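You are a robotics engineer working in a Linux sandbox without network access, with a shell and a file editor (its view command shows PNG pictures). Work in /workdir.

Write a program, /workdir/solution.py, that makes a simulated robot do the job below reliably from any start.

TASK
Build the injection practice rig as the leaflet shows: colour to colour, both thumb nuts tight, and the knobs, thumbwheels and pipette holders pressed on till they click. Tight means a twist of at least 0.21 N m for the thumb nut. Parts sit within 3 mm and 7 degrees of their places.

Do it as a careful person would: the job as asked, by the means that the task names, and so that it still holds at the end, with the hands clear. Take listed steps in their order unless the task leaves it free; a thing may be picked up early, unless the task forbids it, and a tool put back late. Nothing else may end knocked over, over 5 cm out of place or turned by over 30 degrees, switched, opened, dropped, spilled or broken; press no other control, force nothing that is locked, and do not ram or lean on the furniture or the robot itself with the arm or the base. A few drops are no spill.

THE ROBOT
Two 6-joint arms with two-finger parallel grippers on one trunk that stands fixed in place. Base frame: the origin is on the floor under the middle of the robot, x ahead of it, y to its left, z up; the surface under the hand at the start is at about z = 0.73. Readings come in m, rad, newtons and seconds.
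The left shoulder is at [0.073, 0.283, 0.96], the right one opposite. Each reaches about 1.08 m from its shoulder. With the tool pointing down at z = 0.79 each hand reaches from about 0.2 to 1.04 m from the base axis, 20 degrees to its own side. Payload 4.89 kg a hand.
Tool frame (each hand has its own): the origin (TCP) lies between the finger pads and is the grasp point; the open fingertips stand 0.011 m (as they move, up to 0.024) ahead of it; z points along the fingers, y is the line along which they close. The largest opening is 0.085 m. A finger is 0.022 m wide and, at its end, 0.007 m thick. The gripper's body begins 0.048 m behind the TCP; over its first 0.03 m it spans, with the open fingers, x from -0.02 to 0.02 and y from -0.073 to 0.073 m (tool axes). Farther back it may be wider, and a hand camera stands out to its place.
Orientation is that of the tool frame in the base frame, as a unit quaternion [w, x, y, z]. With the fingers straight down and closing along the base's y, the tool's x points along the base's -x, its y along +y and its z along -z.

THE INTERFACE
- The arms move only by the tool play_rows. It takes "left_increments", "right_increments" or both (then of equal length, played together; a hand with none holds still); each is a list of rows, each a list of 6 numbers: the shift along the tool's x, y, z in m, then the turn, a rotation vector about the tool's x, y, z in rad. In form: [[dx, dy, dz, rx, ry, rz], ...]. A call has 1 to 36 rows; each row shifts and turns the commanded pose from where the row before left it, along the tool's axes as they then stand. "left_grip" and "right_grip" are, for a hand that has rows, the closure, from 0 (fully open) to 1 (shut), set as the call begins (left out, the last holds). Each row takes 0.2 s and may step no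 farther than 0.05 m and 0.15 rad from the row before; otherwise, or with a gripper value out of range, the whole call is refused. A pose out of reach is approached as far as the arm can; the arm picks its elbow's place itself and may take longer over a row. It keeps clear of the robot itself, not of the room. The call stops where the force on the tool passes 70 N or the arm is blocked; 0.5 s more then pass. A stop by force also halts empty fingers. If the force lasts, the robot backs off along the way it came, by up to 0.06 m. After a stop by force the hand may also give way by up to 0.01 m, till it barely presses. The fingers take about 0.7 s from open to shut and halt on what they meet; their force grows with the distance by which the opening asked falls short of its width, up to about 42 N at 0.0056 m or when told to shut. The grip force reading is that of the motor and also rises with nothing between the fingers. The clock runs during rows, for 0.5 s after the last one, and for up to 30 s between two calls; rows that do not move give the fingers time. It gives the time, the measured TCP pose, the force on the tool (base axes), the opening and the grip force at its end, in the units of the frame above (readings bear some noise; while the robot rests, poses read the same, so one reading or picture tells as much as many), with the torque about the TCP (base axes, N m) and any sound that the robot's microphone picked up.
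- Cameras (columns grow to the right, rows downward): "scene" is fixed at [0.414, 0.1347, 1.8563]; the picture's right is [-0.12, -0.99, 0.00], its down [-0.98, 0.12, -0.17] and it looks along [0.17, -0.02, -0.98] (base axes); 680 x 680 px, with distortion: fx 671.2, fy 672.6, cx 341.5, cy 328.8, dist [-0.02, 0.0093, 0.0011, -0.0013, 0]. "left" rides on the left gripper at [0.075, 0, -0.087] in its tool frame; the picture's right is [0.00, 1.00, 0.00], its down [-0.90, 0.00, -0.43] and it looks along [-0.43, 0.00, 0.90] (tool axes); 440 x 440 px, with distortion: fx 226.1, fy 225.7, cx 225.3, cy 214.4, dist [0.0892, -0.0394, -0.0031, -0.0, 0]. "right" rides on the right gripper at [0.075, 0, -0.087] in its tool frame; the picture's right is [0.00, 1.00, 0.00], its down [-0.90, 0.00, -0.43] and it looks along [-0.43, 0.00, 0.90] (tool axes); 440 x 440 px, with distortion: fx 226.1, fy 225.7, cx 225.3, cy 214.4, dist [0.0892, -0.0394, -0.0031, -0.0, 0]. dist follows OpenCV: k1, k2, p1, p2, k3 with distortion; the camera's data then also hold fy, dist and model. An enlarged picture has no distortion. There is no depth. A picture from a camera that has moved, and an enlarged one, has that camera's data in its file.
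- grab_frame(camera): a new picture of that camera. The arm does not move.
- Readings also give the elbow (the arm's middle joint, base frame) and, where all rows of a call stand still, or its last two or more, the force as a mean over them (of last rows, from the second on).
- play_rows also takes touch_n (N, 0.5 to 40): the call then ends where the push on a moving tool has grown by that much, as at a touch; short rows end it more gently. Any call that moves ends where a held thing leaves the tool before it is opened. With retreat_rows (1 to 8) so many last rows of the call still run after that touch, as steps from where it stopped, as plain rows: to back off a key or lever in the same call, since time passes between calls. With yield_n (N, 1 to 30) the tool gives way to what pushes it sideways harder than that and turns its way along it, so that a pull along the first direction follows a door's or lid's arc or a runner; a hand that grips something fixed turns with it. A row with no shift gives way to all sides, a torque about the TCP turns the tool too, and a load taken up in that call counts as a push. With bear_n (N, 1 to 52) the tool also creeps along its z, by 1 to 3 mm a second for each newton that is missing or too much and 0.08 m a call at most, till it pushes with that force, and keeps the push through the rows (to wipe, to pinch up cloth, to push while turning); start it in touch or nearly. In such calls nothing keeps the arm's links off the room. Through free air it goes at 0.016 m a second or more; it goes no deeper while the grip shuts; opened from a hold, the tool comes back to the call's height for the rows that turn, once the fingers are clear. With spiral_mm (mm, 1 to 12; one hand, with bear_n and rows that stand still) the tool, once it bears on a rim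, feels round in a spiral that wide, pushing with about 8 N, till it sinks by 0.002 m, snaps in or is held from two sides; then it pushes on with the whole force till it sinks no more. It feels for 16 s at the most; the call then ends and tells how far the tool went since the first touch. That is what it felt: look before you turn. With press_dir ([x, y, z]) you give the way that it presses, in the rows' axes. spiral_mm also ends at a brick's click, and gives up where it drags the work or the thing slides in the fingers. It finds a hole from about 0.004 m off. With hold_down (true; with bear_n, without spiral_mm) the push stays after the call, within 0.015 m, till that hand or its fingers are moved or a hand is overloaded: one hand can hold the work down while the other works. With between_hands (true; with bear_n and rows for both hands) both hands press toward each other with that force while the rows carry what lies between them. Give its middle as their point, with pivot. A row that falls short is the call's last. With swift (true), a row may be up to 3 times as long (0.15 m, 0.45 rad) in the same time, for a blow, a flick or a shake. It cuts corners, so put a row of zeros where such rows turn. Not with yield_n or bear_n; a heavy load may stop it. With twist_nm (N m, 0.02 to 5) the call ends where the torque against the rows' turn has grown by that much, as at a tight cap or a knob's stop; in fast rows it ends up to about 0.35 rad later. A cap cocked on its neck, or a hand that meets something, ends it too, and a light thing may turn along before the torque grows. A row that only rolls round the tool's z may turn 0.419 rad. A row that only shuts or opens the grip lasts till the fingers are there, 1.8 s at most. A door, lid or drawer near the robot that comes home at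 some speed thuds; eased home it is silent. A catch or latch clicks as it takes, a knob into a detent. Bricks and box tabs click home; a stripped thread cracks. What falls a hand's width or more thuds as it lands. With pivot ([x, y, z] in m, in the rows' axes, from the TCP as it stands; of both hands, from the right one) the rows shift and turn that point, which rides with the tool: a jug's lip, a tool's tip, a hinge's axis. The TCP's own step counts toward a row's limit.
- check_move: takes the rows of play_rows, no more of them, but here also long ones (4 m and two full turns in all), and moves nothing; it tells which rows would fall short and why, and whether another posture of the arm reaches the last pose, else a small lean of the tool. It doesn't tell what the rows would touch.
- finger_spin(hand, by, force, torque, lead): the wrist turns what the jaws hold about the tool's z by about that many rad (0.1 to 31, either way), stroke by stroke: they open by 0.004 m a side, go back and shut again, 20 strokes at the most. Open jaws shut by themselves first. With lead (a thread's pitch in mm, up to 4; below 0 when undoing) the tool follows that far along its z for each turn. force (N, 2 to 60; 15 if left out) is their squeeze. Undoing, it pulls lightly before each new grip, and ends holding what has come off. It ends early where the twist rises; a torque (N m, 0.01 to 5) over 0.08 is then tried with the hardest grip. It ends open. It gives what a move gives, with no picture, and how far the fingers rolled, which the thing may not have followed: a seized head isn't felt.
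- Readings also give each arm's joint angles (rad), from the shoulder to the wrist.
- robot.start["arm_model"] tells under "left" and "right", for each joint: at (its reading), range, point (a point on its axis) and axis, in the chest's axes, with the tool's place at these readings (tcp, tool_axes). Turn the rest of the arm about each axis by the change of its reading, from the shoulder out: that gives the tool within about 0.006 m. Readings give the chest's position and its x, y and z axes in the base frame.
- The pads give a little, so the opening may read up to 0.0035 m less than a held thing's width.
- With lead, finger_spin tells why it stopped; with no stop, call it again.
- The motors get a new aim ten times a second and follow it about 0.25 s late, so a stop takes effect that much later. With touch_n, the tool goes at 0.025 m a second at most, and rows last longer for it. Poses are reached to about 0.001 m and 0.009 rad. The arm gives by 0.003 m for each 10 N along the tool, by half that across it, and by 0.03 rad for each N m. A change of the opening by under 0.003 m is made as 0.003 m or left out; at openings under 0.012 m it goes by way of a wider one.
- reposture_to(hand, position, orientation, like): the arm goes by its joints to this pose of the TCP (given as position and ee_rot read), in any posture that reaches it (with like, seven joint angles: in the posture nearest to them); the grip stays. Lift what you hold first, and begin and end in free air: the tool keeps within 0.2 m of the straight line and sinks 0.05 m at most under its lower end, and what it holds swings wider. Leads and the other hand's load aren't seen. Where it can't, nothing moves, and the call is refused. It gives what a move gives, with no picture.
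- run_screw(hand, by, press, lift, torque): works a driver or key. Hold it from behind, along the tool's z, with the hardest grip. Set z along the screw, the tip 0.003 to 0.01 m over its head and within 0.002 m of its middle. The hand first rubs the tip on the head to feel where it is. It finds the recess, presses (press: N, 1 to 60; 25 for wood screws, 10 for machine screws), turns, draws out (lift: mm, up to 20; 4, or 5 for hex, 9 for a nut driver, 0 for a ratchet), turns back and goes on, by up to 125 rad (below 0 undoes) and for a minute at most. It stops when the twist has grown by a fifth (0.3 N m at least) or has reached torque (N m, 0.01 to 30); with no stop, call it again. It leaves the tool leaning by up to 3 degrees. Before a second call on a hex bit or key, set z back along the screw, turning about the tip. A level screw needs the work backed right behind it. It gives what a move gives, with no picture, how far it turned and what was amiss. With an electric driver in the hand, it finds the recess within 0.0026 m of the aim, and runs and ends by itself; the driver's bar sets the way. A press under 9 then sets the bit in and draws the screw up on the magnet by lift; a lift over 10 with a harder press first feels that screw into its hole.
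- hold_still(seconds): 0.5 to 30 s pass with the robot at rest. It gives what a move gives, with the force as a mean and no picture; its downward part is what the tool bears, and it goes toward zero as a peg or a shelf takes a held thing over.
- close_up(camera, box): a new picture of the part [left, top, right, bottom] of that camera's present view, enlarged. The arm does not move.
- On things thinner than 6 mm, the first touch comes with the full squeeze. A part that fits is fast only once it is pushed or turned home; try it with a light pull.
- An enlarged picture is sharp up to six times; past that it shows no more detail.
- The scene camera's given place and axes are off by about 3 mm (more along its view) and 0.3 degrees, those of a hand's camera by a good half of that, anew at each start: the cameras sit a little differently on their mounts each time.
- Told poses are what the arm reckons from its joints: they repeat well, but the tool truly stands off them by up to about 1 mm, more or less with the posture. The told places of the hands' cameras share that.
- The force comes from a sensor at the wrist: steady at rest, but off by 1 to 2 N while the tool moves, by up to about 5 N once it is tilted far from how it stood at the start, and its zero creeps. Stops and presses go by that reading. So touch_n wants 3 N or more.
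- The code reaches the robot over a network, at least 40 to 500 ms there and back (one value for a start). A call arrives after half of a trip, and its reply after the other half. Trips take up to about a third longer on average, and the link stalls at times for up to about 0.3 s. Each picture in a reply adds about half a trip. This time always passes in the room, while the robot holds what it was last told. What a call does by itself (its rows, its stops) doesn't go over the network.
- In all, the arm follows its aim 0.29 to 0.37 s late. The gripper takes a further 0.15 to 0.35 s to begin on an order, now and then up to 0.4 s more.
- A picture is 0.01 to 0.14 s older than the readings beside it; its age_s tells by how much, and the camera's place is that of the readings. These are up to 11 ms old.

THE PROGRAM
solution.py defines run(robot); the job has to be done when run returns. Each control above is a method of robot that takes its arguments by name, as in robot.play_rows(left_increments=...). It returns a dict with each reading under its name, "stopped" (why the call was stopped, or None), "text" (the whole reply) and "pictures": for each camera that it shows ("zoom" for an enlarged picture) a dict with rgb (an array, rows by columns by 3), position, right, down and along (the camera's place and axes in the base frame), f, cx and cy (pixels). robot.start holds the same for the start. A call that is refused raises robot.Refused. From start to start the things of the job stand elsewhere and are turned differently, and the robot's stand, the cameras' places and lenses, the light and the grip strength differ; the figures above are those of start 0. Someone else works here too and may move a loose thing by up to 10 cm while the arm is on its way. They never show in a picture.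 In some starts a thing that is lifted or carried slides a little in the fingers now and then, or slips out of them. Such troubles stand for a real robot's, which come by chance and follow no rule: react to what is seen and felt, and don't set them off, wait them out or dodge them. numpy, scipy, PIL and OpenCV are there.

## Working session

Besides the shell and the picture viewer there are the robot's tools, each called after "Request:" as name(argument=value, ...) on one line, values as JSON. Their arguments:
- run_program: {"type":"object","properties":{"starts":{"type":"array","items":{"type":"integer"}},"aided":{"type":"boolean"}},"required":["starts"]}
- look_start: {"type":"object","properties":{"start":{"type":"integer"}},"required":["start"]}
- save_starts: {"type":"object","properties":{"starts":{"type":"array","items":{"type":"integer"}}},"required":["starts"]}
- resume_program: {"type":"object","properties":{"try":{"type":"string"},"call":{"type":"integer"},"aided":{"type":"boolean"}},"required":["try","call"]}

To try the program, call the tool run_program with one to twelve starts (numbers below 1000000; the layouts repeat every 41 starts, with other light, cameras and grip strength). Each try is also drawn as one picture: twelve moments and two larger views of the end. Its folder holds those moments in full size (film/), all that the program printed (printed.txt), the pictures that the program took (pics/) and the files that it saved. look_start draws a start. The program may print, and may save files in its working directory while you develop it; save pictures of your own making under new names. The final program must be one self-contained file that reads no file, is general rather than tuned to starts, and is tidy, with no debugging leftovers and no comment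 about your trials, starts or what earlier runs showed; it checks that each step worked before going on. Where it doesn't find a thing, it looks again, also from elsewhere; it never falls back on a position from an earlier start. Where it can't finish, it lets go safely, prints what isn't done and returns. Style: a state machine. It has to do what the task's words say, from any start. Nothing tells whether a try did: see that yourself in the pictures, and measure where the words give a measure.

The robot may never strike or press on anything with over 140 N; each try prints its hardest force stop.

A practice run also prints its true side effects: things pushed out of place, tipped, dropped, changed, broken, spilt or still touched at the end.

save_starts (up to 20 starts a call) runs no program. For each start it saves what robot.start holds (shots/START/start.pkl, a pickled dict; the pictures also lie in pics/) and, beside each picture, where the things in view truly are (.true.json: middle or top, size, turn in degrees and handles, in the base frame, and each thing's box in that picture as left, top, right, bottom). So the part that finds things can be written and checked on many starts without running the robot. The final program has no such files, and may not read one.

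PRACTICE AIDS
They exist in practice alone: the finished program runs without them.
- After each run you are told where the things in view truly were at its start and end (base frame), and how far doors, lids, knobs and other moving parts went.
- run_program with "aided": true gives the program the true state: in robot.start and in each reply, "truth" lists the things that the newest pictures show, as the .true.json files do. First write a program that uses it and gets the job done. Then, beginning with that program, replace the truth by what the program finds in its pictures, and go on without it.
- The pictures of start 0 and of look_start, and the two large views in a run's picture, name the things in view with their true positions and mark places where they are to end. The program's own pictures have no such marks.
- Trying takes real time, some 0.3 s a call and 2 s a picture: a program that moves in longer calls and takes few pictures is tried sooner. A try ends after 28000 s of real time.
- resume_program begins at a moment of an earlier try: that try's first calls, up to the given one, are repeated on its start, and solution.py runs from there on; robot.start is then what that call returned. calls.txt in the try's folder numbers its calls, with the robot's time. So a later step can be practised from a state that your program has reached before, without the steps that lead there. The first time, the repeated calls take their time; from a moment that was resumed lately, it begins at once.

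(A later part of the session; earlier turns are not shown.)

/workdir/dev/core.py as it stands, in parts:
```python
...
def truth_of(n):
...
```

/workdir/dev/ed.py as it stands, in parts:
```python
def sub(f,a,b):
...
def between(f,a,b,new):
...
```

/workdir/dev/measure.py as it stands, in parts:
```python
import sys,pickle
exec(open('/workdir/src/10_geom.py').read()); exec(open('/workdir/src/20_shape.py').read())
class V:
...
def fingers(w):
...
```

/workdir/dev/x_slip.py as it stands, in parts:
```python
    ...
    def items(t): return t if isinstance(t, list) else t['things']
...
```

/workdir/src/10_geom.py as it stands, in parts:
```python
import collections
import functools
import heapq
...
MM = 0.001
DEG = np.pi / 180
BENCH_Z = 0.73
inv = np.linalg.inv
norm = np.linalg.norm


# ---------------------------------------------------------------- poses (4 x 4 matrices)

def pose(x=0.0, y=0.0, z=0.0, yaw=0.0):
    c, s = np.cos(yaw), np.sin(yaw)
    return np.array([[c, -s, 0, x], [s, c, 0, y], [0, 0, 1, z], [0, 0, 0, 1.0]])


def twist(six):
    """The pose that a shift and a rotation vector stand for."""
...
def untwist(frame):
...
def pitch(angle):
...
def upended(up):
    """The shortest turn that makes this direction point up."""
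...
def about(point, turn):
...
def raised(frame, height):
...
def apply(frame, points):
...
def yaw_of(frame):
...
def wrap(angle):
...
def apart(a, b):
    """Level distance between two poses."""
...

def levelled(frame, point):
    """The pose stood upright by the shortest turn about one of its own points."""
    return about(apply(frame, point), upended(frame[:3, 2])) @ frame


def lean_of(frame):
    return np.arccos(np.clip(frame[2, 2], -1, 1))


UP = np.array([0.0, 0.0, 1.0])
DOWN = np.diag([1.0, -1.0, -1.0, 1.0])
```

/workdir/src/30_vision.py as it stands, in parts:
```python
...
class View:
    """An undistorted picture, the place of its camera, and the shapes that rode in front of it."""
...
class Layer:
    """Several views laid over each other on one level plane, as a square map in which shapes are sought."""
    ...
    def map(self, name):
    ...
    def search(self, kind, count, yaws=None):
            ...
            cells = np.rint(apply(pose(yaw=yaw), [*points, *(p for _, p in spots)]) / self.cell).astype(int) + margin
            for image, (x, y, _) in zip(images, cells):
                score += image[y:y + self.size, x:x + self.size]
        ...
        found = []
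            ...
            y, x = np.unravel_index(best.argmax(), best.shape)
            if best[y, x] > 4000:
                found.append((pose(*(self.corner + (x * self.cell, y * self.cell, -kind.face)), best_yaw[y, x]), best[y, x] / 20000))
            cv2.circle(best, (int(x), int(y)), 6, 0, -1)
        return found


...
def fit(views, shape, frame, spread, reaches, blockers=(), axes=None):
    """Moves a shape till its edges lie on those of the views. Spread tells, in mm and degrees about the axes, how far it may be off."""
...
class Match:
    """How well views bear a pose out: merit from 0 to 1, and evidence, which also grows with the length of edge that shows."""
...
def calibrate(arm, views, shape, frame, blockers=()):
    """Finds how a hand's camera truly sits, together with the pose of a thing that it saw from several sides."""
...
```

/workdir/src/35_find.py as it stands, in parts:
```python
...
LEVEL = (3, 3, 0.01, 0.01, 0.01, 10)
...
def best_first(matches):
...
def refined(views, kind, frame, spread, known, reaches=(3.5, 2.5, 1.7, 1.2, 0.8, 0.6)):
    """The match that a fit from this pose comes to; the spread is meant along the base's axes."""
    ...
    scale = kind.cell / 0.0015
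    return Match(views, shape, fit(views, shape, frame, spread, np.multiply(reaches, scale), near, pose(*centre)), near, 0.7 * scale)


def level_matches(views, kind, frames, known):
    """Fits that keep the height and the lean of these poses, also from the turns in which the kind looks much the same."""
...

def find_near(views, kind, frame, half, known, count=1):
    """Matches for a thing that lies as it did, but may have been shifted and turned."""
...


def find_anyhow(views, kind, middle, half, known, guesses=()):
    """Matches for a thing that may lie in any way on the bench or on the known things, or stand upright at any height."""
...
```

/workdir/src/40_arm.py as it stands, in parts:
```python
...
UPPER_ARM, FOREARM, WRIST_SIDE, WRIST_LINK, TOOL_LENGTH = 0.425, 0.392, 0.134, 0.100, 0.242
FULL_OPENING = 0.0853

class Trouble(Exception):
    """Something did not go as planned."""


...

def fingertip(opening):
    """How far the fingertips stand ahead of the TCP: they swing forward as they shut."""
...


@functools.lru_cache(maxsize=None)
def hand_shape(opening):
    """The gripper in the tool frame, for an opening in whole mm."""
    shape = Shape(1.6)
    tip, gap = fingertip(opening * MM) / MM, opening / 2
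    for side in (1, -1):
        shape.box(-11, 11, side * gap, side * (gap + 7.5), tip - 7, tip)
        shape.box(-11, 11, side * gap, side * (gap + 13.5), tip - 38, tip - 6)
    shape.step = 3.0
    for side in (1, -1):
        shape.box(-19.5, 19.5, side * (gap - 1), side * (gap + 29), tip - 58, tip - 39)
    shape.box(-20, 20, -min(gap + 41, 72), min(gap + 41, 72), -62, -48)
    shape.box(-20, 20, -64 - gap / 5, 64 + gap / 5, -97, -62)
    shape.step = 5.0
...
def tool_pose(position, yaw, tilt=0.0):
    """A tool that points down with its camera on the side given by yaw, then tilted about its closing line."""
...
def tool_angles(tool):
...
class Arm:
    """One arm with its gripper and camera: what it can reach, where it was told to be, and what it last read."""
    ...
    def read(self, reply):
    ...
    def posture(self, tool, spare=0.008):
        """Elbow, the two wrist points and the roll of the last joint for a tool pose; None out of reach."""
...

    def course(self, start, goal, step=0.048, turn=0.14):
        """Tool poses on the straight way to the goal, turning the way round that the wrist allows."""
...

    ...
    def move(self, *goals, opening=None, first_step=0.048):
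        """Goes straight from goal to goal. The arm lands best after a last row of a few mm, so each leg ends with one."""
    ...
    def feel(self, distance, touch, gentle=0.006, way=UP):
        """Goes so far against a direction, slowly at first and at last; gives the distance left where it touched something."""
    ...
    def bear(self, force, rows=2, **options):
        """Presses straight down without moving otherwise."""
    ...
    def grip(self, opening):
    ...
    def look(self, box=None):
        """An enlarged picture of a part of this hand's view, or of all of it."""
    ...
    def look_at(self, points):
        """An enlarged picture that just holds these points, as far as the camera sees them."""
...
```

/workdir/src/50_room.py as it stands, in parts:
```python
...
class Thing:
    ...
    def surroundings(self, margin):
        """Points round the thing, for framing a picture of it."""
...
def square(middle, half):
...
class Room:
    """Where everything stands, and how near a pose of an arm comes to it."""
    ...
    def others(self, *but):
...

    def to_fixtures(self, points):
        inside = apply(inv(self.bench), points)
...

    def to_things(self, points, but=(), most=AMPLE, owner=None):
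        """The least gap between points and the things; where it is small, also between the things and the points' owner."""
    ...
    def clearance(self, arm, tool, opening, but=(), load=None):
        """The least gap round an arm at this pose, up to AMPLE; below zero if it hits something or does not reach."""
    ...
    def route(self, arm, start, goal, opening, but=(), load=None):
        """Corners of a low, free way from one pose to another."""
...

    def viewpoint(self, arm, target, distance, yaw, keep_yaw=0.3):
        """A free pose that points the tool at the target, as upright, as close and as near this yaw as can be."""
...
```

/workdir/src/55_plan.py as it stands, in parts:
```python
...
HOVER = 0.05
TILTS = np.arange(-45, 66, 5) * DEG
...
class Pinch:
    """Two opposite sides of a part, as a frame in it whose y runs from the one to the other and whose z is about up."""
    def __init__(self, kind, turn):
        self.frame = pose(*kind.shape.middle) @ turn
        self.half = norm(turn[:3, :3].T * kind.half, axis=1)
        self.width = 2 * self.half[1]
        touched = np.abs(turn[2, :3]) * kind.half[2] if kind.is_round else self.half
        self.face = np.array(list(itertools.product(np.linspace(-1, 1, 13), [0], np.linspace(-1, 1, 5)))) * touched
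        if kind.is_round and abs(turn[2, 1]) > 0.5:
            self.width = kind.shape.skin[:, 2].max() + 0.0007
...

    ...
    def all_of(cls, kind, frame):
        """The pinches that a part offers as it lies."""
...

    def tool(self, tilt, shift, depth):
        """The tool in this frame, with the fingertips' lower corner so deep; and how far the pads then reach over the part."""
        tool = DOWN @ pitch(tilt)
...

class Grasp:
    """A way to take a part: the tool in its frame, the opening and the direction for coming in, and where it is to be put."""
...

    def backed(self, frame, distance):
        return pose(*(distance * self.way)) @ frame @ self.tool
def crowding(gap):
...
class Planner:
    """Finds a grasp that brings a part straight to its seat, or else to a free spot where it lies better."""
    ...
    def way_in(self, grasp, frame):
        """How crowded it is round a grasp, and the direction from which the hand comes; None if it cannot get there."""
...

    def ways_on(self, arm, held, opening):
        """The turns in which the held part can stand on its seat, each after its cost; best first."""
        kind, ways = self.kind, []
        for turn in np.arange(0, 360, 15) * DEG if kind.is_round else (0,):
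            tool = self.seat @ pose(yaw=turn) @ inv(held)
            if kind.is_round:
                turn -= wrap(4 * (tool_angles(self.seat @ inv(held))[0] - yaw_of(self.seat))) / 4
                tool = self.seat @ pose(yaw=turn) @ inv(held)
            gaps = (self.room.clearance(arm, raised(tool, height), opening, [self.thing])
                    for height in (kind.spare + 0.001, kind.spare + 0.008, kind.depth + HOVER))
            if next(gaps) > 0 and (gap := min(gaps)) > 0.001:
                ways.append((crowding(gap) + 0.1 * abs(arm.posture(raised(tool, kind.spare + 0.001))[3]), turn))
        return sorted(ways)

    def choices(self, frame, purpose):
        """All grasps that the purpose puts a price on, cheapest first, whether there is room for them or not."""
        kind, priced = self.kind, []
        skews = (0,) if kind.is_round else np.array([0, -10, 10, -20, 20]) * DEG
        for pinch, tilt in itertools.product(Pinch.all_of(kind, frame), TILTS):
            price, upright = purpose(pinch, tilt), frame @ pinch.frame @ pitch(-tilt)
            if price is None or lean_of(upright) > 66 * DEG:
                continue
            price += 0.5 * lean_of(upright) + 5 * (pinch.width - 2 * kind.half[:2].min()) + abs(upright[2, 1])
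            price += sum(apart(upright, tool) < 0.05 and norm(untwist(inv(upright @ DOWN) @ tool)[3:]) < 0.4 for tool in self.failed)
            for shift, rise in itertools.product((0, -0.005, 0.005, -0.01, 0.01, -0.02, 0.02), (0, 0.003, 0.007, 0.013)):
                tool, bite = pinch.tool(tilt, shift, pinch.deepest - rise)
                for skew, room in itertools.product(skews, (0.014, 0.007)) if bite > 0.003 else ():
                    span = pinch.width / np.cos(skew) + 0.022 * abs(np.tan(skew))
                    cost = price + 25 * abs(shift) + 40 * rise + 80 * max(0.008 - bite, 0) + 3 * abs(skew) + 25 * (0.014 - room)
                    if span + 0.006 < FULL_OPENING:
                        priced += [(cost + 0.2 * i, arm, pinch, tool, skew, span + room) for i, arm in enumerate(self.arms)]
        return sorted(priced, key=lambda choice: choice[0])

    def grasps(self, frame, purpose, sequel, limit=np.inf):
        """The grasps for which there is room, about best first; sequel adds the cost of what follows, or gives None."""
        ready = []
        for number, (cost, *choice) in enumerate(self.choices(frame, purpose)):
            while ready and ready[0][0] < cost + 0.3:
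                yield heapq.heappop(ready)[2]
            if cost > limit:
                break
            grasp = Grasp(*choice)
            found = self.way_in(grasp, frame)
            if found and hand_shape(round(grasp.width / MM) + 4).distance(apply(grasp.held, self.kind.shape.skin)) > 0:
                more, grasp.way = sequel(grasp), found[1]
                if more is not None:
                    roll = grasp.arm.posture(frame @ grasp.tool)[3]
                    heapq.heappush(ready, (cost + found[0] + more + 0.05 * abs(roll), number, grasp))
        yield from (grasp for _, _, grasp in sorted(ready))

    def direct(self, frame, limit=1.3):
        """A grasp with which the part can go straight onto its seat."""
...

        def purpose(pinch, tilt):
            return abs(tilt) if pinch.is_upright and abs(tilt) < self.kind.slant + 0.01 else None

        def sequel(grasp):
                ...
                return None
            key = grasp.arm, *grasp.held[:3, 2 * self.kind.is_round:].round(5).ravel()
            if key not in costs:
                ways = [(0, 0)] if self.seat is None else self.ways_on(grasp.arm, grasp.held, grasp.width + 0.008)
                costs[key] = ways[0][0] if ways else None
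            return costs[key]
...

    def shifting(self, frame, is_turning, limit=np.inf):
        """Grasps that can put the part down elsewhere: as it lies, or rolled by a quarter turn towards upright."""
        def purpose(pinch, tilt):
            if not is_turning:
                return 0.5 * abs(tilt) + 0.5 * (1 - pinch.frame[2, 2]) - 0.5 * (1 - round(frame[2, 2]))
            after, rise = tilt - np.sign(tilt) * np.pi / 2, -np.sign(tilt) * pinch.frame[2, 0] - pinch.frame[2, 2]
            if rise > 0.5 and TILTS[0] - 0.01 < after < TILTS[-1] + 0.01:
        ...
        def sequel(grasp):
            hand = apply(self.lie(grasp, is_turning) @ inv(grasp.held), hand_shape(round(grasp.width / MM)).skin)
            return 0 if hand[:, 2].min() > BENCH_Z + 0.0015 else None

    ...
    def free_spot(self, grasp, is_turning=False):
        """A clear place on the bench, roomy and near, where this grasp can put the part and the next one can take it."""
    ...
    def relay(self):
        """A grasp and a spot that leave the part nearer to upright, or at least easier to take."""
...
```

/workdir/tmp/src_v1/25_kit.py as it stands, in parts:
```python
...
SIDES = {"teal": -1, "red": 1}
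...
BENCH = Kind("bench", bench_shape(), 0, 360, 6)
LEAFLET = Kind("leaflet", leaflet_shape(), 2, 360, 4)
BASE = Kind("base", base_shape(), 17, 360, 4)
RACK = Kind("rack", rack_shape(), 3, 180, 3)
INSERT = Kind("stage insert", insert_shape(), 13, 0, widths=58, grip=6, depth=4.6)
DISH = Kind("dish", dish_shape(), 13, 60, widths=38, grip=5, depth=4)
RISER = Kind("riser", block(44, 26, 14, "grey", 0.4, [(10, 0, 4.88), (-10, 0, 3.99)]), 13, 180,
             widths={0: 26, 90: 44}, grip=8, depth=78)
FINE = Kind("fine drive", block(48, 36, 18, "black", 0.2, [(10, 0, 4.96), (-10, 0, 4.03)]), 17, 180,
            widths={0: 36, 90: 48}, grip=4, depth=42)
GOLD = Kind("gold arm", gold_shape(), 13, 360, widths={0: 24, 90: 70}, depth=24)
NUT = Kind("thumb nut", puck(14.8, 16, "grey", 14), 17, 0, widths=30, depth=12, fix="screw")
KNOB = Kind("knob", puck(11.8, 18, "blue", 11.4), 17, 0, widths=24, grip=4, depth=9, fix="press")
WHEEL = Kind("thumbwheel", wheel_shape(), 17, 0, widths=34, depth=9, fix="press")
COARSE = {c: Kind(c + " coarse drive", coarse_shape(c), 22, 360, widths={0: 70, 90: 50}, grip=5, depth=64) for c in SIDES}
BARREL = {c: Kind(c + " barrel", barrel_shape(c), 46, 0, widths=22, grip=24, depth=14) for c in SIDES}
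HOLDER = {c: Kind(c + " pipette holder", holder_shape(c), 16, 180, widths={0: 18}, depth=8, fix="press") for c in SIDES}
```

```bash
cd /workdir && python - <<'E'
exec(open('dev/ed.py').read())
f='src/55_plan.py'
between(f,'''        touched = np.abs''','''        if kind.is_round and abs''','''        self.touched = tuple((np.abs(turn[2, :3]) * kind.half[2] if kind.is_round else self.half).round(5))
''')
sub(f,'self.half = norm(turn[:3, :3].T * kind.half, axis=1)','self.half = norm(turn[:3, :3].T * kind.half, axis=1).round(5)')
between(f,'''
    def tool(self, tilt''','class Grasp','''

@functools.lru_cache(maxsize=None)
def pinching_tool(width, touched, tilt, shift, depth):
    """The tool in a pinch's frame, with the fingertips' lower corner so deep; and how far the pads then reach over the part."""
    tool = DOWN @ pitch(tilt)
    corner = np.array([-0.011 * np.sign(tilt), 0, fingertip(width)])
    tool[:3, 3] = shift - apply(tool, corner * (min(0.7, 2 * abs(tilt)), 1, 1))[0], 0, -depth - apply(tool, corner)[2]
    face = apply(inv(tool), np.array(list(itertools.product(np.linspace(-1, 1, 13), [0], np.linspace(-1, 1, 5)))) * touched)
    return tool, np.minimum(0.011 - np.abs(face[:, 0]), corner[2] - face[:, 2]).max()


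''')
between(f,'    def ways_on','    def grasps','''    def ways_on(self, arm, held, opening):
        """The turns in which the held part can stand on its seat, each after its cost; best first."""
        kind, ways = self.kind, []
        first = yaw_of(self.seat) - tool_angles(self.seat @ inv(held))[0]
        for turn in first + np.arange(0, 360, 15) * DEG if kind.is_round else (0,):
            tool = raised(self.seat, kind.spare + 0.001) @ pose(yaw=turn) @ inv(held)
            gaps = (self.room.clearance(arm, raised(tool, height), opening, [self.thing]) for height in (0, 0.007, kind.depth + 0.03))
            if next(gaps) > 0 and (gap := min(gaps)) > 0.001:
                ways.append((crowding(gap) + 0.1 * abs(arm.posture(tool)[3]), turn))
        return sorted(ways)

    def choices(self, frame, purpose, limit):
        """The grasps that cost less than the limit for a purpose, cheapest first, whether there is room for them or not."""
        kind, priced = self.kind, []
        ways = itertools.product((0, -0.005, 0.005, -0.01, 0.01, -0.02, 0.02), (0, 0.003, 0.007, 0.013),
                                 (0,) if kind.is_round else np.array([0, -10, 10, -20, 20]) * DEG, (0.014, 0.007))
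        ways = [(25 * abs(shift) + 40 * rise + 3 * abs(skew) + 25 * (0.014 - room), shift, rise, skew, room)
                for shift, rise, skew, room in ways]
        for pinch, tilt in itertools.product(Pinch.all_of(kind, frame), TILTS):
            hand = frame @ pinch.frame @ pitch(-tilt)
            price = 0.5 * lean_of(hand) + abs(hand[2, 1]) + 5 * abs(pinch.width - 2 * kind.half[:2].min())
            price += sum(apart(hand, tool) < 0.05 and norm(untwist(inv(hand @ DOWN) @ tool)[3:]) < 0.4 for tool in self.failed)
            if lean_of(hand) > 66 * DEG or price + purpose(pinch, tilt, 0, 0) > limit:
                continue
            for cost, shift, rise, skew, room in ways:
                tool, bite = pinching_tool(pinch.width, pinch.touched, tilt, shift, pinch.deepest - rise)
                span = pinch.width / np.cos(skew) + 0.022 * abs(np.tan(skew))
                cost += price + purpose(pinch, tilt, shift, skew) + 80 * max(0.008 - bite, 0)
                if bite > 0.003 and span + 0.006 < FULL_OPENING and cost < limit:
                    priced += [(cost + 0.2 * i, arm, pinch, tool, skew, span + room) for i, arm in enumerate(self.arms)]
        return sorted(priced, key=lambda choice: choice[0])

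''')
sub(f,'def grasps(self, frame, purpose, sequel, limit=np.inf)','def grasps(self, frame, purpose, sequel, limit)')
sub(f,'self.choices(frame, purpose))','self.choices(frame, purpose, limit))')
sub(f,'''            if cost > limit:
                break
''','')
sub(f,'''sequel adds the cost of what follows, or gives None.''','''sequel gives the cost of what follows.''')
sub(f,'''                more, grasp.way = sequel(grasp), found[1]
                if more is not None:
                    roll = grasp.arm.posture(frame @ grasp.tool)[3]
                    heapq.heappush(ready, (cost + found[0] + more + 0.05 * abs(roll), number, grasp))
''','''                cost += found[0] + sequel(grasp) + 0.05 * abs(grasp.arm.posture(frame @ grasp.tool)[3])
                grasp.way = found[1]
                if cost < np.inf:
                    heapq.heappush(ready, (cost, number, grasp))
''')
between(f,'''        def purpose(pinch, tilt):
            return abs''','''            key = grasp.arm''','''        def purpose(pinch, tilt, shift, skew):
            suits = pinch.is_upright and abs(tilt) <= self.kind.slant and not skew and not (shift and self.kind is NUT)
            return abs(tilt) if suits else np.inf

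        def sequel(grasp):
''')
sub(f,'ways[0][0] if ways else None','ways[0][0] if ways else np.inf')
sub(f,'def purpose(pinch, tilt):','def purpose(pinch, tilt, *_):')
sub(f,'''0.5 * abs(tilt)
            return None''','''0.5 * abs(tilt)
            return np.inf''')
sub(f,'0.0015 else None','0.0015 else np.inf')
sub(f,'is_turning, limit=np.inf','is_turning, limit=3')
E
cat > src/60_job.py <<'E'


# ---------------------------------------------------------------- the job

class Step:
    """One part of the leaflet: its kind, the step that it stands on (None for the base) and its place on that."""

    def __init__(self, kind, side, support, x, y, z, yaw=0.0):
        self.kind, self.side, self.support = kind, side, support
        self.place = pose(x * MM, y * MM, z * MM, yaw)
        self.name = kind.name + (f" on the {side} side" if side else "")
        self.thing, self.is_fast = None, False
        self.tries, self.failed = collections.Counter(), []

    @property
    def is_done(self):
        return self.thing is not None and self.thing.seated


def leaflet_steps():
    insert = Step(INSERT, None, None, 0, 30, 19)
    rows = []
    for colour, s in SIDES.items():
        outward = 0 if s > 0 else np.pi
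        coarse = Step(COARSE[colour], colour, None, 131 * s, 13, 29)
        gold = Step(GOLD, colour, None, 119 * s, 30, 69, outward)
        barrel = Step(BARREL[colour], colour, None, 70 * s, -42, 15.5)
        rows.append([Step(RISER, colour, None, 130 * s, 30, 15, outward), coarse,
                     Step(FINE, colour, None, 130 * s, 30, 51, outward), gold,
                     Step(NUT, colour, None, 140 * s, 30, 81), Step(KNOB, colour, coarse, 9 * s, -19, 22),
                     Step(HOLDER[colour], colour, gold, -33, 0, 12, np.pi), barrel,
                     Step(WHEEL, colour, barrel, 0, 0, 46)])
    return [insert, Step(DISH, None, insert, 0, 0, 10), *itertools.chain(*zip(*rows))]


NUT_TWIST = 0.28
CLICK_FORCE = 50


class Job:
    """The state machine. Each state is a method that does one thing, checks it, and returns the next state."""

    def __init__(self, robot):
        self.robot = robot
        self.arms = [Arm(robot, "right"), Arm(robot, "left")]
        self.steps = leaflet_steps()
        self.arm, self.step = self.arms[0], self.steps[0]
        self.room = self.base = self.thing = self.grasp = self.held = None
        self.turn, self.inspections = 0.0, 0

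    def run(self, state=None):
        state = state or self.look_round
        while state:
            try:
                state = state()
            except (Trouble, self.robot.Refused) as trouble:
                self.trace('TROUBLE', why=trouble)
                if self.held is not None:
                    self.thing.frame = self.arm.tool @ self.held
                    if isinstance(trouble, Dropped):
                        self.held, self.thing.lost = None, True
                state = self.give_up if self.tried("trouble") > 14 else self.regroup

    # ------------------------------------------------------------ helpers

    def tried(self, what):
        """Counts one more try at something within this step."""
        self.step.tries[what] += 1
        return self.step.tries[what]

    def use(self, arm):
        """Makes this the working arm, with the other one out of its way."""
        for other in self.arms:
            if other is not arm and norm(other.tool[:3, 3] - other.rest[:3, 3]) > 0.02:
                self.arm = other
                self.travel(other.rest)
        self.arm = arm
        self.arms = sorted(self.arms, key=lambda other: other is not arm)

    def load(self):
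        """Points of the held part in the tool frame, with room for it to sag."""
        skin = apply(self.held, self.thing.kind.shape.skin)
        return np.vstack([skin, skin - 0.007 * self.arm.tool[2, :3]])

    def travel(self, goal, opening=None, lift=()):
        """Goes by a free way, after a slow lift if one is given."""
        arm = self.arm
        but, load = ((), None) if self.held is None else ([self.thing], self.load())
        corners = self.room.route(arm, [arm.tool, *lift][-1], goal, max(opening or 0, arm.opening), but, load)
        arm.move(*lift, *corners, opening=opening, first_step=0.015 if lift else 0.048)
        if self.held is not None and arm.opening < self.grasp.width - 0.0035:
            raise Dropped("the fingers are empty")

    def view_from(self, target, distance, yaw, keep_yaw=0.3):
        """Brings a hand's camera over a target; tells whether one can get there."""
        for arm in self.arms:
            tool = self.room.viewpoint(arm, target, distance, yaw, keep_yaw)
            if tool is not None:
                self.use(arm)
                self.travel(tool, FULL_OPENING)
                return True
        return False

    def seat(self, step):
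        support = step.support
        if support is None:
            return self.base.frame @ step.place
        return (support.thing.frame if support.is_done else self.seat(support)) @ step.place

    def planner(self, thing):
        seat = self.seat(self.step) if thing is self.step.thing else None
        return Planner(self.room, self.arms, thing, seat, self.step.failed)

    def height_on_seat(self, step):
        """How far a part is from home, if it is in line with its seat."""
        off = inv(self.seat(step)) @ step.thing.frame
        in_line = norm(off[:2, 3]) < 0.0028 and lean_of(off) < 5 * DEG and (step.kind.is_round or abs(yaw_of(off)) < 5 * DEG)
        return off[2, 3] if in_line else np.inf

    def shift_base(self, frame):
        change = frame @ inv(self.base.frame)
        for thing in self.room.things:
            if thing.seated or thing is self.base:
                thing.frame = change @ thing.frame

    def let_go(self):
        """Opens the fingers and takes them out of the way."""
        arm, grasp = self.arm, self.grasp
        self.held = None
        arm.grip(grasp.width + (0.008 if grasp.spot is None else 0.012))
        arm.move(raised(arm.tool, HOVER), first_step=0.02)

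    # ------------------------------------------------------------ states: taking stock

    def look_round(self):
        """Finds the bench, and with it the walls, and the leaflet, before anything moves."""
        size = len(self.robot.start["pictures"]["scene"]["rgb"])
        views = [View(self.robot.close_up(camera="scene", box=[0, 0, size, size])["pictures"]["zoom"])]
        views += [arm.look() for arm in self.arms]
        bench = find_bench(views)
        self.room = Room(bench, find_leaflet(views, bench))
        return self.survey

    def survey(self):
        """Looks over the whole bench, sets the hands' cameras right by the base, and gives each step its part."""
        room, views = self.room, []
        for arm in sorted(self.arms, key=lambda a: a.side):
            self.use(arm)
            for x, y in itertools.product((0.18, 0.54), [0.36 + 0.22 * arm.side]):
                self.view_from(apply(room.bench, [x, y, 0]), 0.33, np.pi)
                for dx, dy in itertools.product((-0.09, 0.09), (-0.11, 0.11)):
                    views.append(self.arm.look_at(apply(room.bench, square((x + dx, y + dy, 0.01), 0.13))))
        bench = Survey(views, apply(room.bench, [0.36, 0.36, 0]), 0.46)
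        self.base = Thing(BASE, bench.best(BASE))
        room.things = [self.base]
        for arm in self.arms:
            self.use(arm)
            close = [self.arm.look_at(self.base.surroundings(0)) for yaw in (110, 180, 250)
                     if self.view_from(self.base.centre, 0.22, yaw * DEG, 3) and self.arm is arm]
            self.base.frame = calibrate(arm, close, BASE.shape, self.base.frame)
            views += close
        room.leaflet = fit(views, LEAFLET.shape, room.leaflet, (5, 8, 0.1, 0.01, 0.01, 1), (8, 5, 3, 2))
        bench = Survey(views, bench.middle, bench.half)
        rack = Thing(RACK, bench.best(RACK, room.known()))
        room.things += [rack, *(Thing(kind, find_racked(views, kind, rack.frame)) for kind in HOLDER.values())]
        wanted = collections.Counter(step.kind for step in self.steps if step.kind not in HOLDER.values())
        found = [(match, kind) for kind, count in wanted.items() for match in bench.matches(kind, count + 4, room.known())]
        for match, kind in sorted(found, key=lambda f: -f[0].merit):
            skin = apply(match.frame, kind.shape.skin)
            if wanted[kind] and match.merit > 0.45 and min(room.to_things(0.7 * skin + 0.3 * match.centre), room.to_fixtures(skin)) > 0:
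                wanted[kind] -= 1
                room.things.append(Thing(kind, match.frame))
        room.things += [Thing(kind, pose(*bench.middle), lost=True) for kind in wanted.elements()]
        spare = list(room.things)
        for step in self.steps:
            step.thing = min((t for t in spare if t.kind is step.kind), key=lambda t: SIDES.get(step.side, 0) * t.frame[1, 3])
            spare.remove(step.thing)
        self.trace('survey', found=found, missing=[k.name for k in +wanted])
        return self.next_step

    def next_step(self):
        left = [step for step in self.steps if not step.is_done]
        if not left:
            return self.inspect
        self.step, self.thing = left[0], left[0].thing
        if self.tried("step") > 24:
            return self.give_up
        return self.search if self.thing.lost else self.plan

    def search(self):
        """Seeks a part that is not where it was: round that place, and then patch by patch over the bench, twice."""
        room, thing, kind = self.room, self.thing, self.thing.kind
        last = np.array([*thing.centre[:2], BENCH_Z])
        patches = apply(room.bench, list(itertools.product(np.arange(0.1, 0.71, 0.2), np.arange(-0.3, 0.71, 0.2), [0])))
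        patches = sorted((p for p in patches if apply(inv(room.leaflet), p)[0] < 0.03 or room.to_fixtures(p[None]) > 0.05),
                         key=lambda p: norm(p - last))
        for yaw, middle in itertools.product(tool_angles(self.arm.tool)[0] + np.array([0, 2]), [last, *patches]):
            views = [self.arm.look_at(square(middle + 0.02 * UP, 0.125)) for aim in ((0.06, 0, 0), (-0.1, 0.12, 0), (-0.1, -0.12, 0))
                     if self.view_from(middle + apply(pose(yaw=yaw), aim), 0.22, yaw)]
            matches = find_anyhow(views, kind, middle, 0.125, room.known()) if views else []
            self.trace('search', views=views, found=matches)
            for _ in range(3):
                matches = [match for match in matches if match.merit > 0.42 and not room.is_taken(match.centre)]
                if matches and self.examine(matches[0].frame):
                    return self.next_step
                matches = [match for match in matches if norm(match.centre - matches[0].centre) > 0.025 and match.merit > 0.55]
        return self.give_up

    def examine(self, guess):
        """Looks closely, from three sides, at where the part may be; tells whether it is there."""
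        thing, kind, known = self.thing, self.thing.kind, self.room.known(self.thing)
        centre, yaw = apply(guess, kind.shape.middle), tool_angles(self.arm.tool)[0]
        extent = min(norm(kind.shape.skin - kind.shape.middle, axis=1).max(), 0.05) + 0.018
        views = [self.arm.look_at(square(centre, extent)) for turn in (0, 110, -110) if self.view_from(centre, 0.08, yaw + turn * DEG, 1)]
        matches = find_anyhow(views, kind, centre, 0.02, known, [guess]) if views else []
        matches = [match for match in matches if not self.room.is_taken(match.centre, thing)]
        thing.lost = not matches or matches[0].merit < 0.58 or matches[0].extent < 40
        if not thing.lost:
            thing.frame = settled(views, kind, matches[0], known)
        self.trace('examine', views=views, found=matches, blockers=known, lie=thing.frame)
        return not thing.lost

    # ------------------------------------------------------------ states: fetching a part

    def plan(self):
        """Chooses how to take the part, or else a neighbour that is in the way."""
        step, thing = self.step, self.thing
        if self.height_on_seat(step) < 0.0025:
            if step.is_fast or not (step.kind.button or step.kind is NUT):
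                return self.accept
            if step.kind.button and self.tried("press") % 2:
                return self.press
        planner = self.planner(thing)
        self.grasp = planner.direct(thing.frame) or planner.relay()
        skin = apply(thing.frame, thing.kind.shape.skin)
        gaps = {s.thing: s.kind.shape.distance(apply(inv(s.thing.frame), skin)) for s in self.steps
                if not (s.is_done or s.thing.lost or s is step)}
        for other in sorted(gaps, key=gaps.get):
            if self.grasp is None and gaps[other] < 0.03:
                self.thing, self.grasp = other, self.planner(other).relay()
        self.trace('plan')
        return self.give_up if self.grasp is None else self.approach

    def approach(self):
        """Goes over the part and looks whether it still lies there."""
        thing, grasp, kind = self.thing, self.grasp, self.thing.kind
        self.use(grasp.arm)
        self.step.failed.append(thing.frame @ grasp.tool)
        self.travel(grasp.backed(thing.frame, HOVER), grasp.opening)
        self.step.failed.pop()
        views = [self.arm.look_at(thing.surroundings(0.012))]
        matches = find_near(views, kind, thing.frame, 0.02, self.room.known(thing))
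        self.trace('approach', views=views, found=matches, blockers=self.room.known(thing))
        if matches[0].merit < 0.55:
            thing.lost = matches[0].merit < 0.3 or not self.examine(matches[0].frame)
            if thing.lost or self.tried("doubt") % 2:
                return self.next_step
            matches[0].frame = thing.frame
        frame = matches[0].frame
        if kind.is_round:
            turn = yaw_of(inv(frame) @ thing.frame)
            grasp.turn_in_part(wrap(6 * turn) / 6)
            frame = frame @ pose(yaw=turn - wrap(6 * turn) / 6)
        thing.frame = frame
        off = untwist(inv(self.arm.tool) @ grasp.backed(frame, HOVER))
        is_as_planned = norm(off[:3]) < 0.008 and norm(off[3:]) < 0.2 and self.planner(thing).way_in(grasp, frame)
        return self.take if is_as_planned else self.next_step

    def take(self):
        arm, grasp, thing = self.arm, self.grasp, self.thing
        tool = thing.frame @ grasp.tool
        self.step.failed.append(tool)
        tips = apply(tool, hand_shape(round(grasp.opening / MM)).skin) @ grasp.way
        clear = min((apply(thing.frame, thing.kind.shape.hulls[0]) @ grasp.way).max() - tips.min() + 0.004, HOVER)
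        arm.move(grasp.backed(thing.frame, clear))
        left = arm.feel((arm.tool[:3, 3] - tool[:3, 3]) @ grasp.way, 6, way=grasp.way)
        if left < 0.003:
            arm.grip(grasp.width - 0.0045 if thing.kind is DISH else 0)
        self.trace('gripped', left=left * 1000)
        if abs(arm.opening - grasp.width) > 0.003:
            thing.lost = True
            arm.grip(grasp.opening)
            arm.move(grasp.backed(thing.frame, HOVER), first_step=0.02)
            return self.search
        self.step.failed.pop()
        self.held = inv(twist(untwist(inv(tool) @ arm.tool) * (1, 0, 1, 0, 1, 0))) @ grasp.held
        self.step.is_fast = arm.clicked = False
        if grasp.spot is not None:
            return self.set_down
        return self.screw if thing.kind is NUT and self.height_on_seat(self.step) < NUT.spare + 0.002 else self.carry

    def lift(self):
        """The way by which a part that was just taken gets clear of what is round it."""
        arm, load = self.arm, self.load()
        poses = [arm.tool]
        for distance in np.arange(0.02, 0.13, 0.01):
            points, tool = apply(poses[-1], load), pose(*(distance * self.grasp.way)) @ arm.tool
            is_clear = min(self.room.to_things(points, [self.thing]), points[:, 2].min() - BENCH_Z) > 0.01
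            if is_clear or arm.posture(tool) is None:
                break
            poses.append(tool)
        return poses[1:][-1:]

    def set_down(self):
        """Puts the part on a free spot of the bench."""
        grasp, thing = self.grasp, self.thing
        if grasp.spot is None:
            grasp.spot = self.planner(thing).free_spot(grasp)
        if grasp.spot is None:
            raise Trouble("there is no free spot")
        self.travel(raised(grasp.spot @ inv(grasp.held), 0.022), lift=self.lift())
        left = self.arm.feel(0.024, 4)
        self.trace('set down', left=left * 1000)
        thing.frame = grasp.spot
        self.let_go()
        return self.next_step

    # ------------------------------------------------------------ states: fitting a part

    def carry(self):
        ways = self.planner(self.thing).ways_on(self.arm, self.grasp.held, self.grasp.width + 0.008)
        if not ways:
            return self.set_down
        self.turn = ways[0][1]
        seat = self.seat(self.step) @ pose(yaw=self.turn)
        self.travel(raised(seat @ inv(self.held), self.step.kind.depth + 0.025), lift=self.lift())
        self.grasp.way = UP
        return self.align

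    def align(self):
        """Measures, in the same pictures, how the part sits in the fingers and where its seat is."""
        arm, step, room = self.arm, self.step, self.room
        self.thing.frame = arm.tool @ self.held
        mouth = Thing(step.kind, raised(self.seat(step), step.kind.depth - step.kind.face))
        views = [arm.look_at(self.base.surroundings(0)),
                 arm.look_at(np.vstack([self.thing.surroundings(0.004), mouth.surroundings(0)]))]
        part = find_held(views[1:], step.kind, arm.tool, self.held)
        self.trace('in hand', views=views[1:], found=[part], shift=untwist(inv(arm.tool) @ part.frame @ inv(self.held)))
        if part.merit < 0.45:
            return self.set_down
        self.thing.frame, self.held = part.frame, inv(arm.tool) @ part.frame
        base = refined(views, BASE, self.base.frame, (2, 2, 0.7, 0.1, 0.1, 0.7), room.known(self.base), (1.2, 0.8, 0.4, 0.3, 0.2))
        self.trace('base', views=views[:1], shape=BASE.shape, blockers=room.known(self.base), found=[base], shift=untwist(inv(self.base.frame) @ base.frame))
        if base.merit < 0.6:
            self.shift_base(Survey([*views, arm.look()], self.base.frame[:3, 3], 0.3).best(BASE))
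            raise Trouble("the base has moved")
        self.shift_base(base.frame)
        if step.support:
            under = step.support.thing
            match = refined(views, under.kind, under.frame, (1, 1, 0.01, 0.01, 0.01, 1.5), room.known(under), (1.7, 1.2, 0.7, 0.5))
            self.trace('support', views=views[1:], shape=under.kind.shape, blockers=room.known(under), found=[match], shift=untwist(inv(under.frame) @ match.frame))
            if match.merit > 0.5:
                under.frame = match.frame
            elif match.merit < 0.35 and match.extent > 30:
                under.seated, under.lost = False, True
                return self.set_down
        return self.insert

    def insert(self):
        """Lowers the part by feel, and feels round for the way in wherever it stops short."""
        arm, kind = self.arm, self.step.kind
        seat = self.seat(self.step)
        tool = pose(*seat[:3, 3], yaw_of(seat) + self.turn) @ inv(self.held)
        arm.move(raised(tool, kind.depth + 0.004))
        arm.feel(arm.tool[2, 3] - tool[2, 3] - kind.spare + 0.003, 3.5, 0.022)
        shorts = [arm.tool[2, 3] - tool[2, 3] - kind.spare]
        while shorts[-1] > 0.002 and len(shorts) < 6 and (len(shorts) < 3 or shorts[-1] < shorts[-3] - 0.001):
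            arm.bear(8, spiral_mm=2.5)
            shorts.append(arm.tool[2, 3] - tool[2, 3] - kind.spare)
        self.trace('lowered', shorts=np.array(shorts) * 1000, shift=untwist(inv(tool) @ arm.tool))
        if shorts[-1] > 0.002:
            misses = self.tried("insert")
            if misses % 2 or shorts[-1] + kind.spare > kind.depth / 2:
                arm.move(raised(arm.tool, kind.depth + 0.025 - kind.spare - shorts[-1]), first_step=0.008)
                return self.carry if misses % 2 else self.set_down
        elif kind.button and not arm.clicked:
            arm.bear(20, 4)
        return self.screw if kind is NUT else self.release

    def screw(self):
        """Runs the nut down in strokes with a light grip; where it stiffens, tries it slowly with a hard one."""
        arm, step, width = self.arm, self.step, self.grasp.width
        seat = self.seat(step)
        place = [*(arm.tool @ self.held)[:2, 3], seat[2, 3] + 0.005 + fingertip(width)]
        first, last = self.room.free_arc(arm, place, width + 0.008, [self.thing])
        self.thing.frame, self.held, turned, is_stiff = seat, None, 0.0, False
        while turned < 70 and self.tried("stroke") < 90:
            begin = arm.posture(arm.tool, 0)[3]
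            if is_stiff:
                step.is_fast = not arm.roll(min(1.5, last - begin), 0.05, twist_nm=NUT_TWIST) and "twist" in arm.stopped
                is_stiff = False
            else:
                is_stiff = not arm.roll(max(last - begin, 0.01), 0.41, bear_n=4, twist_nm=0.12)
            end = arm.posture(arm.tool, 0)[3]
            turned += end - begin
            self.trace('stroke', turned=turned, z=(arm.tool[2, 3] - place[2]) * 1000, torque=arm.torque, force=arm.force, width=arm.opening * 1000)
            if step.is_fast:
                break
            arm.grip(width + 0.008)
            begin = max(min(end, last - 1.5), first) if is_stiff else first
            arm.roll(begin - end, 0.41, *[arm.rolled(place, begin)] * 2)
            arm.grip(0 if is_stiff else width - 0.0015)
        return self.release

    def release(self):
        step = self.step
        if self.held is not None:
            self.thing.frame = self.seat(step) @ pose(yaw=self.turn)
            step.is_fast = self.arm.clicked
        self.let_go()
        return self.verify

    def verify(self):
        """Looks whether the part sits on its seat; in doubt, from more sides."""
        thing, known = self.thing, self.room.known(self.thing)
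        views = [self.arm.look_at(thing.surroundings(0.008))]
        match = refined(views, thing.kind, thing.frame, (1.5, 1.5, 0.3, 0.5, 0.5, 3), known)
        self.trace('verify', views=views, blockers=known, found=[match], shift=untwist(inv(thing.frame) @ match.frame))
        thing.frame = match.frame
        if match.merit < 0.58 or self.height_on_seat(self.step) > 0.0025:
            self.examine(match.frame)
        return self.next_step

    def press(self):
        """Presses on the part with the fingertips till it clicks."""
        step, (x, z, opening) = self.step, self.step.kind.button
        tools = [tool_pose((x, 0, z + fingertip(opening)), yaw) for yaw in (0, np.pi)]
        ways = [(cost + 0.5 * i, arm, self.thing.frame[:3, 3], self.seat(step) @ pose(yaw=turn) @ tool) for i, arm in enumerate(self.arms) for tool in tools
                for cost, turn in self.planner(self.thing).ways_on(arm, inv(tool), opening)]
        if not ways:
            raise Trouble("there is no room to press")
        _, arm, _, tool = min(ways, key=lambda way: way[0])
        self.use(arm)
        self.travel(raised(tool, 0.03))
        arm.grip(opening)
        arm.clicked = False
        left = arm.feel(0.034, 5)
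        arm.bear(CLICK_FORCE, 6)
        self.trace('pressed', left=left * 1000, sank=(tool[2, 3] - arm.tool[2, 3]) * 1000, force=arm.force, clicked=arm.clicked)
        step.is_fast = arm.clicked
        arm.move(raised(tool, HOVER), first_step=0.02)
        arm.grip(2 * step.kind.half[1] + 0.008)
        return self.verify

    def accept(self):
        """The part is home and fast: from now on it belongs to the rig."""
        thing, seat = self.thing, self.seat(self.step)
        thing.frame = seat @ pose(yaw=yaw_of(inv(seat) @ thing.frame) if thing.kind.is_round else 0)
        thing.seated = True
        return self.next_step

    # ------------------------------------------------------------ states: mishaps and the end

    def regroup(self):
        """Gets the hand into free air, and takes the job up again."""
        arm = self.arm
        if self.held is None:
            arm.grip(max(arm.opening + 0.006, self.grasp.opening if self.grasp else 0))
        if arm.tool[2, 3] < BENCH_Z + 0.16:
            arm.move(raised(arm.tool, 0.04), first_step=0.015)
        if self.step.thing is None:
            return self.survey if self.room else self.look_round
        if self.held is not None:
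            return self.carry if self.grasp.spot is None and self.step.tries["trouble"] % 3 else self.set_down
        return self.search if self.thing.lost else self.next_step

    def inspect(self):
        """Looks once more at all that could have been knocked off since it went on."""
        self.inspections += 1
        loose = [step for step in self.steps if step.kind.depth < 0.02 and step.kind is not NUT]
        for side in (*SIDES, None) if self.inspections < 4 else ():
            group = [step.thing for step in loose if step.side == side]
            box = np.vstack([thing.surroundings(0.004) for thing in group])
            views = [self.arm.look_at(box) for yaw in (150, 210) if self.view_from(box.mean(0), 0.14, yaw * DEG, 1)]
            for thing in group:
                match = refined(views, thing.kind, thing.frame, (1.5, 1.5, 1, 1, 1, 5), self.room.known(thing))
                self.trace('inspect ' + thing.kind.name, found=[match], shift=untwist(inv(thing.frame) @ match.frame))
                if match.merit < 0.45 and match.extent > 20:
                    thing.seated, thing.lost = False, True
        return self.finish if all(step.is_done for step in self.steps) else self.next_step

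    def give_up(self):
        """Puts down what is held, on the bench if it can, or else on what is under it."""
        if self.held is not None:
            with contextlib.suppress(Trouble, self.robot.Refused):
                self.set_down()
        if self.held is not None:
            with contextlib.suppress(Trouble, self.robot.Refused):
                self.arm.feel(self.arm.tool[2, 3] - BENCH_Z, 4)
                self.let_go()
        return self.finish

    def finish(self):
        if self.room:
            with contextlib.suppress(Trouble, self.robot.Refused):
                self.use(None)
        left = [step.name for step in self.steps if not step.is_done]
        print("Not done: " + ", ".join(left) if left else "The rig is built.")


def run(robot):
    Job(robot).run()
E
python - <<'E'
exec(open('/workdir/dev/ed.py').read())
sub('src/10_geom.py','import functools','import contextlib\nimport functools')
between('src/10_geom.py','def levelled','def lean_of','')
between('src/40_arm.py','class Trouble','def fingertip','')
sub('src/10_geom.py','''norm = np.linalg.norm
''','''norm = np.linalg.norm


class Trouble(Exception):
    """Something did not go as planned."""


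class Dropped(Trouble):
    """The held part has left the fingers."""
''')
sub('src/40_arm.py','''    def course(self''','''    def rolled(self, place, roll):
        """The upright tool at a place, with the last joint at this roll."""
        out = place - self.shoulder
        return tool_pose(place, np.arctan2(out[1], out[0]) + self.side * np.arcsin(WRIST_SIDE / norm(out[:2])) + np.pi - roll)

    def course(self''')
sub('src/50_room.py','''    def to_fixtures''','''    def is_taken(self, centre, *but):
        return any(norm(thing.centre - centre) < 0.007 for thing in self.others(*but))

    def to_fixtures''')
sub('src/50_room.py','''    def viewpoint''','''    def free_arc(self, arm, place, opening, but):
        """The first and last roll of the widest free turn of an upright tool at a place."""
        rolls = np.linspace(-1, 1, 31) * (arm.roll_limit - 0.15)
        runs = itertools.groupby(rolls, lambda roll: self.clearance(arm, raised(arm.rolled(place, roll), 0.005), opening, but) > 0.007)
        arc = max((list(run) for is_free, run in runs if is_free), key=len, default=[])
        if len(arc) < 3:
            raise Trouble("there is no room to turn")
        return arc[0], arc[-1]

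    def viewpoint''')
sub('src/55_plan.py','''    def backed(''','''    def turn_in_part(self, angle):
        self.pinch.frame, self.tool = pose(yaw=angle) @ self.pinch.frame, pose(yaw=angle) @ self.tool
        self.held = self.held @ pose(yaw=-angle)

    def backed(''')
f='src/35_find.py'
sub(f,'near, 0.7 * scale)','near, max(0.7, reaches[-1] * scale))')
sub(f,'def find_near','''def find_bench(views):
    frames = Layer(views, (0.55, 0.15, BENCH_Z), 0.8, BENCH.cell).search(BENCH, 1, np.arange(-20, 20, 0.7) * DEG)
    return fit(views, BENCH.shape, frames[0], (10, 10, 0.1, 0.01, 0.01, 1), (10, 6, 4, 4))


def find_leaflet(views, bench):
    layer = Layer(views, apply(bench, [0.58, 0.37, LEAFLET.face]), 0.15, LEAFLET.cell)
    frames = [fit(views, LEAFLET.shape, frame @ pose(y=slide), (5, 20, 0.1, 0.01, 0.01, 1), (12, 6, 4, 4))
              for frame in layer.search(LEAFLET, 8, yaw_of(bench) + np.arange(-18, 18, 0.7) * DEG) for slide in (-0.016, 0, 0.016)]
    return max(frames, key=lambda frame: Match(views, LEAFLET.shape, frame, reach=4).merit)


class Survey:
    """Views of a stretch of the bench, in which things that stand upright are sought."""

    def __init__(self, views, middle, half):
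        self.views, self.middle, self.half, self.layers = views, middle, half, {}

    def matches(self, kind, count, known):
        layer = Layer(self.views, (*self.middle[:2], BENCH_Z + kind.face), self.half, kind.cell)
        return level_matches(self.views, kind, self.layers.setdefault((kind.face, kind.cell), layer).search(kind, count), known)

    def best(self, kind, known=()):
        match = self.matches(kind, 4, known)[0]
        if match.merit < 0.4:
            raise Trouble(f"the {kind.name} is not in sight")
        return match.frame


def find_racked(views, kind, rack):
    """The pose of a pipette holder on one end of the rack."""
    ends = [rack @ pose(yaw=flip) @ pose(-0.097, 0, 0.06) for flip in (0, np.pi)]
    frames = [frame @ pitch(5 * DEG) for end in ends for frame in
              Layer(views, apply(end, kind.face * UP), 0.04, kind.cell).search(kind, 2, yaw_of(end) + np.arange(-15, 16, 5) * DEG)]
    return best_first(refined(views, kind, frame, (3, 3, 2, 2, 2, 5), ()) for frame in frames)[0].frame


def find_held(views, kind, tool, held):
    """The match for a part in the fingers: either about as it was taken, or slid down between them."""
    ranked = []
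    for slide in (0, 0.003, 0.006, 0.009, 0.012, 0.015):
        spread = (0.3, 0.5, 2, 0.5, 2, 0.5) if slide else (1.5, 0.5, 0.2, 0.5, 0.7, 0.5)
        match = Match(views, kind.shape, fit(views, kind.shape, raised(tool @ held, -slide), spread, (2, 1.2, 0.7, 0.5, 0.4), (), tool), (), 0.4)
        aside = norm(match.centre[:2] - apply(tool @ held, kind.shape.middle)[:2])
        ranked.append((match.merit - 0.04 * bool(slide) - 0.01 * (aside / MM) ** 2, match))
    return max(ranked, key=lambda pair: pair[0])[1]


def settled(views, kind, match, known):
    """A match's pose, laid exactly flat where it nearly is so. A riser is the same either way up."""
    middle, frame = kind.shape.middle, match.frame
    if kind is RISER and frame[2, 2] < 0:
        frame = frame @ about(middle, DOWN)
    up = frame[2, :3]
    flat = up * (1, 1, 0) if kind.is_round and abs(up[2]) < 0.5 else np.round(up)
    if up @ flat < np.cos(4 * DEG) * norm(flat):
        return frame
    level = about(match.centre, upended(frame[:3, :3] @ flat)) @ frame
    height = apply(level, kind.shape.skin)[:, 2].min() - BENCH_Z
    if height < 0.003:
        level = refined(views, kind, raised(level, -height), LEVEL, known)
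    else:
        level = refined(views, kind, level, (3, 3, 3, 0.01, 0.01, 10), known)
    return level.frame if level.merit > match.merit - 0.04 else frame


def find_near''')
sub('src/30_vision.py','''            if best[y, x] > 4000:
                found.append((pose(*(self.corner + (x * self.cell, y * self.cell, -kind.face)), best_yaw[y, x]), best[y, x] / 20000))
''','''            found.append(pose(*(self.corner + (x * self.cell, y * self.cell, -kind.face)), best_yaw[y, x]))
''')
E
cat > dev/t_plan.py <<'E'
UPTO='60'
exec(open('/workdir/dev/core.py').read())
NAMES={'riser block':RISER,'fine drive':FINE,'gold holder arm':GOLD,'teal coarse drive':COARSE['teal'],'red coarse drive':COARSE['red'],'teal injector barrel':BARREL['teal'],'red injector barrel':BARREL['red'],'round stage insert':INSERT,'practice dish':DISH,'thumb nut':NUT,'blue drive knob':KNOB,'black injector thumbwheel':WHEEL,'injection rig base':BASE}
B=pickle.load(open('/workdir/tmp/bench.pkl','rb'));LF=pickle.load(open('/workdir/tmp/leaf.pkl','rb'))
class Rb: pass
Job.trace=lambda *a,**k:None
def mkjob(n):
    rb=Rb(); rb.start=pickle.load(open(f'/workdir/shots/{n}/start.pkl','rb')); job=Job(rb)
    room=job.room=Room(B[n],LF[n]); room.things=[Thing(NAMES[t['name']],pose(*t['centre'][:2],BENCH_Z,t['yaw']*DEG)) for t in truth_of(n) if t['name'] in NAMES]
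    job.base=room.things[0]
    if np.sin(yaw_of(job.base.frame))>0: job.base.frame=job.base.frame@pose(yaw=np.pi)
    rack=Thing(RACK,job.base.frame@pose(0.01,0.135)); room.things.append(rack)
    room.things+=[Thing(k,rack.frame@pose(yaw=f)@pose(-0.097,0,0.06)@pitch(4*DEG)) for k,f in zip(HOLDER.values(),(0,np.pi))]
    spare=list(room.things)
    for s in job.steps:
        c=[t for t in spare if t.kind is s.kind]
        if c: s.thing=min(c,key=lambda t: SIDES.get(s.side,0)*t.frame[1,3]); spare.remove(s.thing)
        else: s.thing=Thing(s.kind,np.eye(4),True); room.things.append(s.thing)
    return job
def chain(job,s):
    out=''
    for i in range(6):
        job.step=s; job.thing=s.thing; st=job.plan(); g=job.grasp
        if g is None: return out+'NONE'
        job.arms.sort(key=lambda a:a is not g.arm)
        t=lean_of(job.thing.frame@g.tool@DOWN)/DEG
        out+=g.arm.name[0].upper()+(f'{t:.0f}' if t>1 else '')+('n' if job.thing is not s.thing else '')
        if g.spot is None: return out
        job.thing.frame=g.spot; out+='>'
    return out+'LOOP'
if __name__=='__main__':
  for n in map(int,sys.argv[1:]):
    job=mkjob(n); out=[]; t0=time.time()
    for s in job.steps:
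        t1=time.time()
        out.append('-' if s.thing.lost else chain(job,s)+(f'({time.time()-t1:.0f}s)' if time.time()-t1>4 else ''))
        s.thing.frame=job.seat(s); s.thing.seated=True; s.thing.lost=False
    print(n,' '.join(out),f'{time.time()-t0:.0f}s',flush=True)
E
export OMP_NUM_THREADS=1; (timeout 500 python dev/t_plan.py $(seq 0 12) > tmp/o1.txt 2>&1 &) ; timeout 500 python dev/t_plan.py $(seq 13 25) > tmp/o2.txt 2>&1; sleep 10; cat tmp/o1.txt tmp/o2.txt
```

```text
0 L R L L L25>L L L25>L L L L L5>L - L25>L - L4 L4 L L L - 7s
1 L L L L L L L L L10>L L L - L - L4 L4 L L L - 3s
2 L L5 L L L10>L L L25>L L L L L - L20 - L4 L4 L15 L L - 7s
3 L15 L5 L L L20>L L L R L L L - L25>L - L4 L4 L10 L L30>L5 - 10s
4 L10 L R>L(18s) R L L L L L L L5>L - L - L4 L4 L20 R L - 22s
5 R R L L L L L L R>R>R>R>R>R>LOOP(13s) R L5>L - L - L4 L4 L5 L L30>L - 18s
6 L5 L L L L L L L L L L10>L - L - L4 L4 L30 L L - 5s
7 L L L L L L L L L L L15>L - L20 - L4 L4 L5 L L25>L - 7s
8 L L L L L15>L L L10>L10>L10>L10>L10>L10>LOOP L L L L25>L - L5 - L4 L4 L L L15 - 6s
9 L5 L L R L L L L L L L35>L - L20 - L4 L4 L10 L L - 6s
10 L L L L L L L L L R L - L20 - L4 L4 L15 R5 L - 4s
11 L R L15>L L L20>L L L L L L L25>L - L - L4 L4 L L L15 - 5s
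12 NONE R L L L R10>R L L L20>L L L - L - L4 R1 R R L - 4s
13 L L5 L25>L R L L L30>L R L L L10>L - L5 - L4 L4 L15 L L - 7s
14 L L L20>L L L25>L L L L L R5>L L25>L - L - L4 L4 L5 L10 L - 8s
15 L L L L L L L L L15>L L L15>L - L15 - L4 L4 L R L10 - 6s
16 L R L30>L L L L L L L L L20>L - L - L4 L4 L L L10 - 4s
17 L L L L L L L20>L L L20>L L L - L30>L5 - L4 L4 L L L10 - 7s
18 L30>L L L L L L L25>L L L L L15>L - L5 - L4 L4 L L L10 - 5s
```

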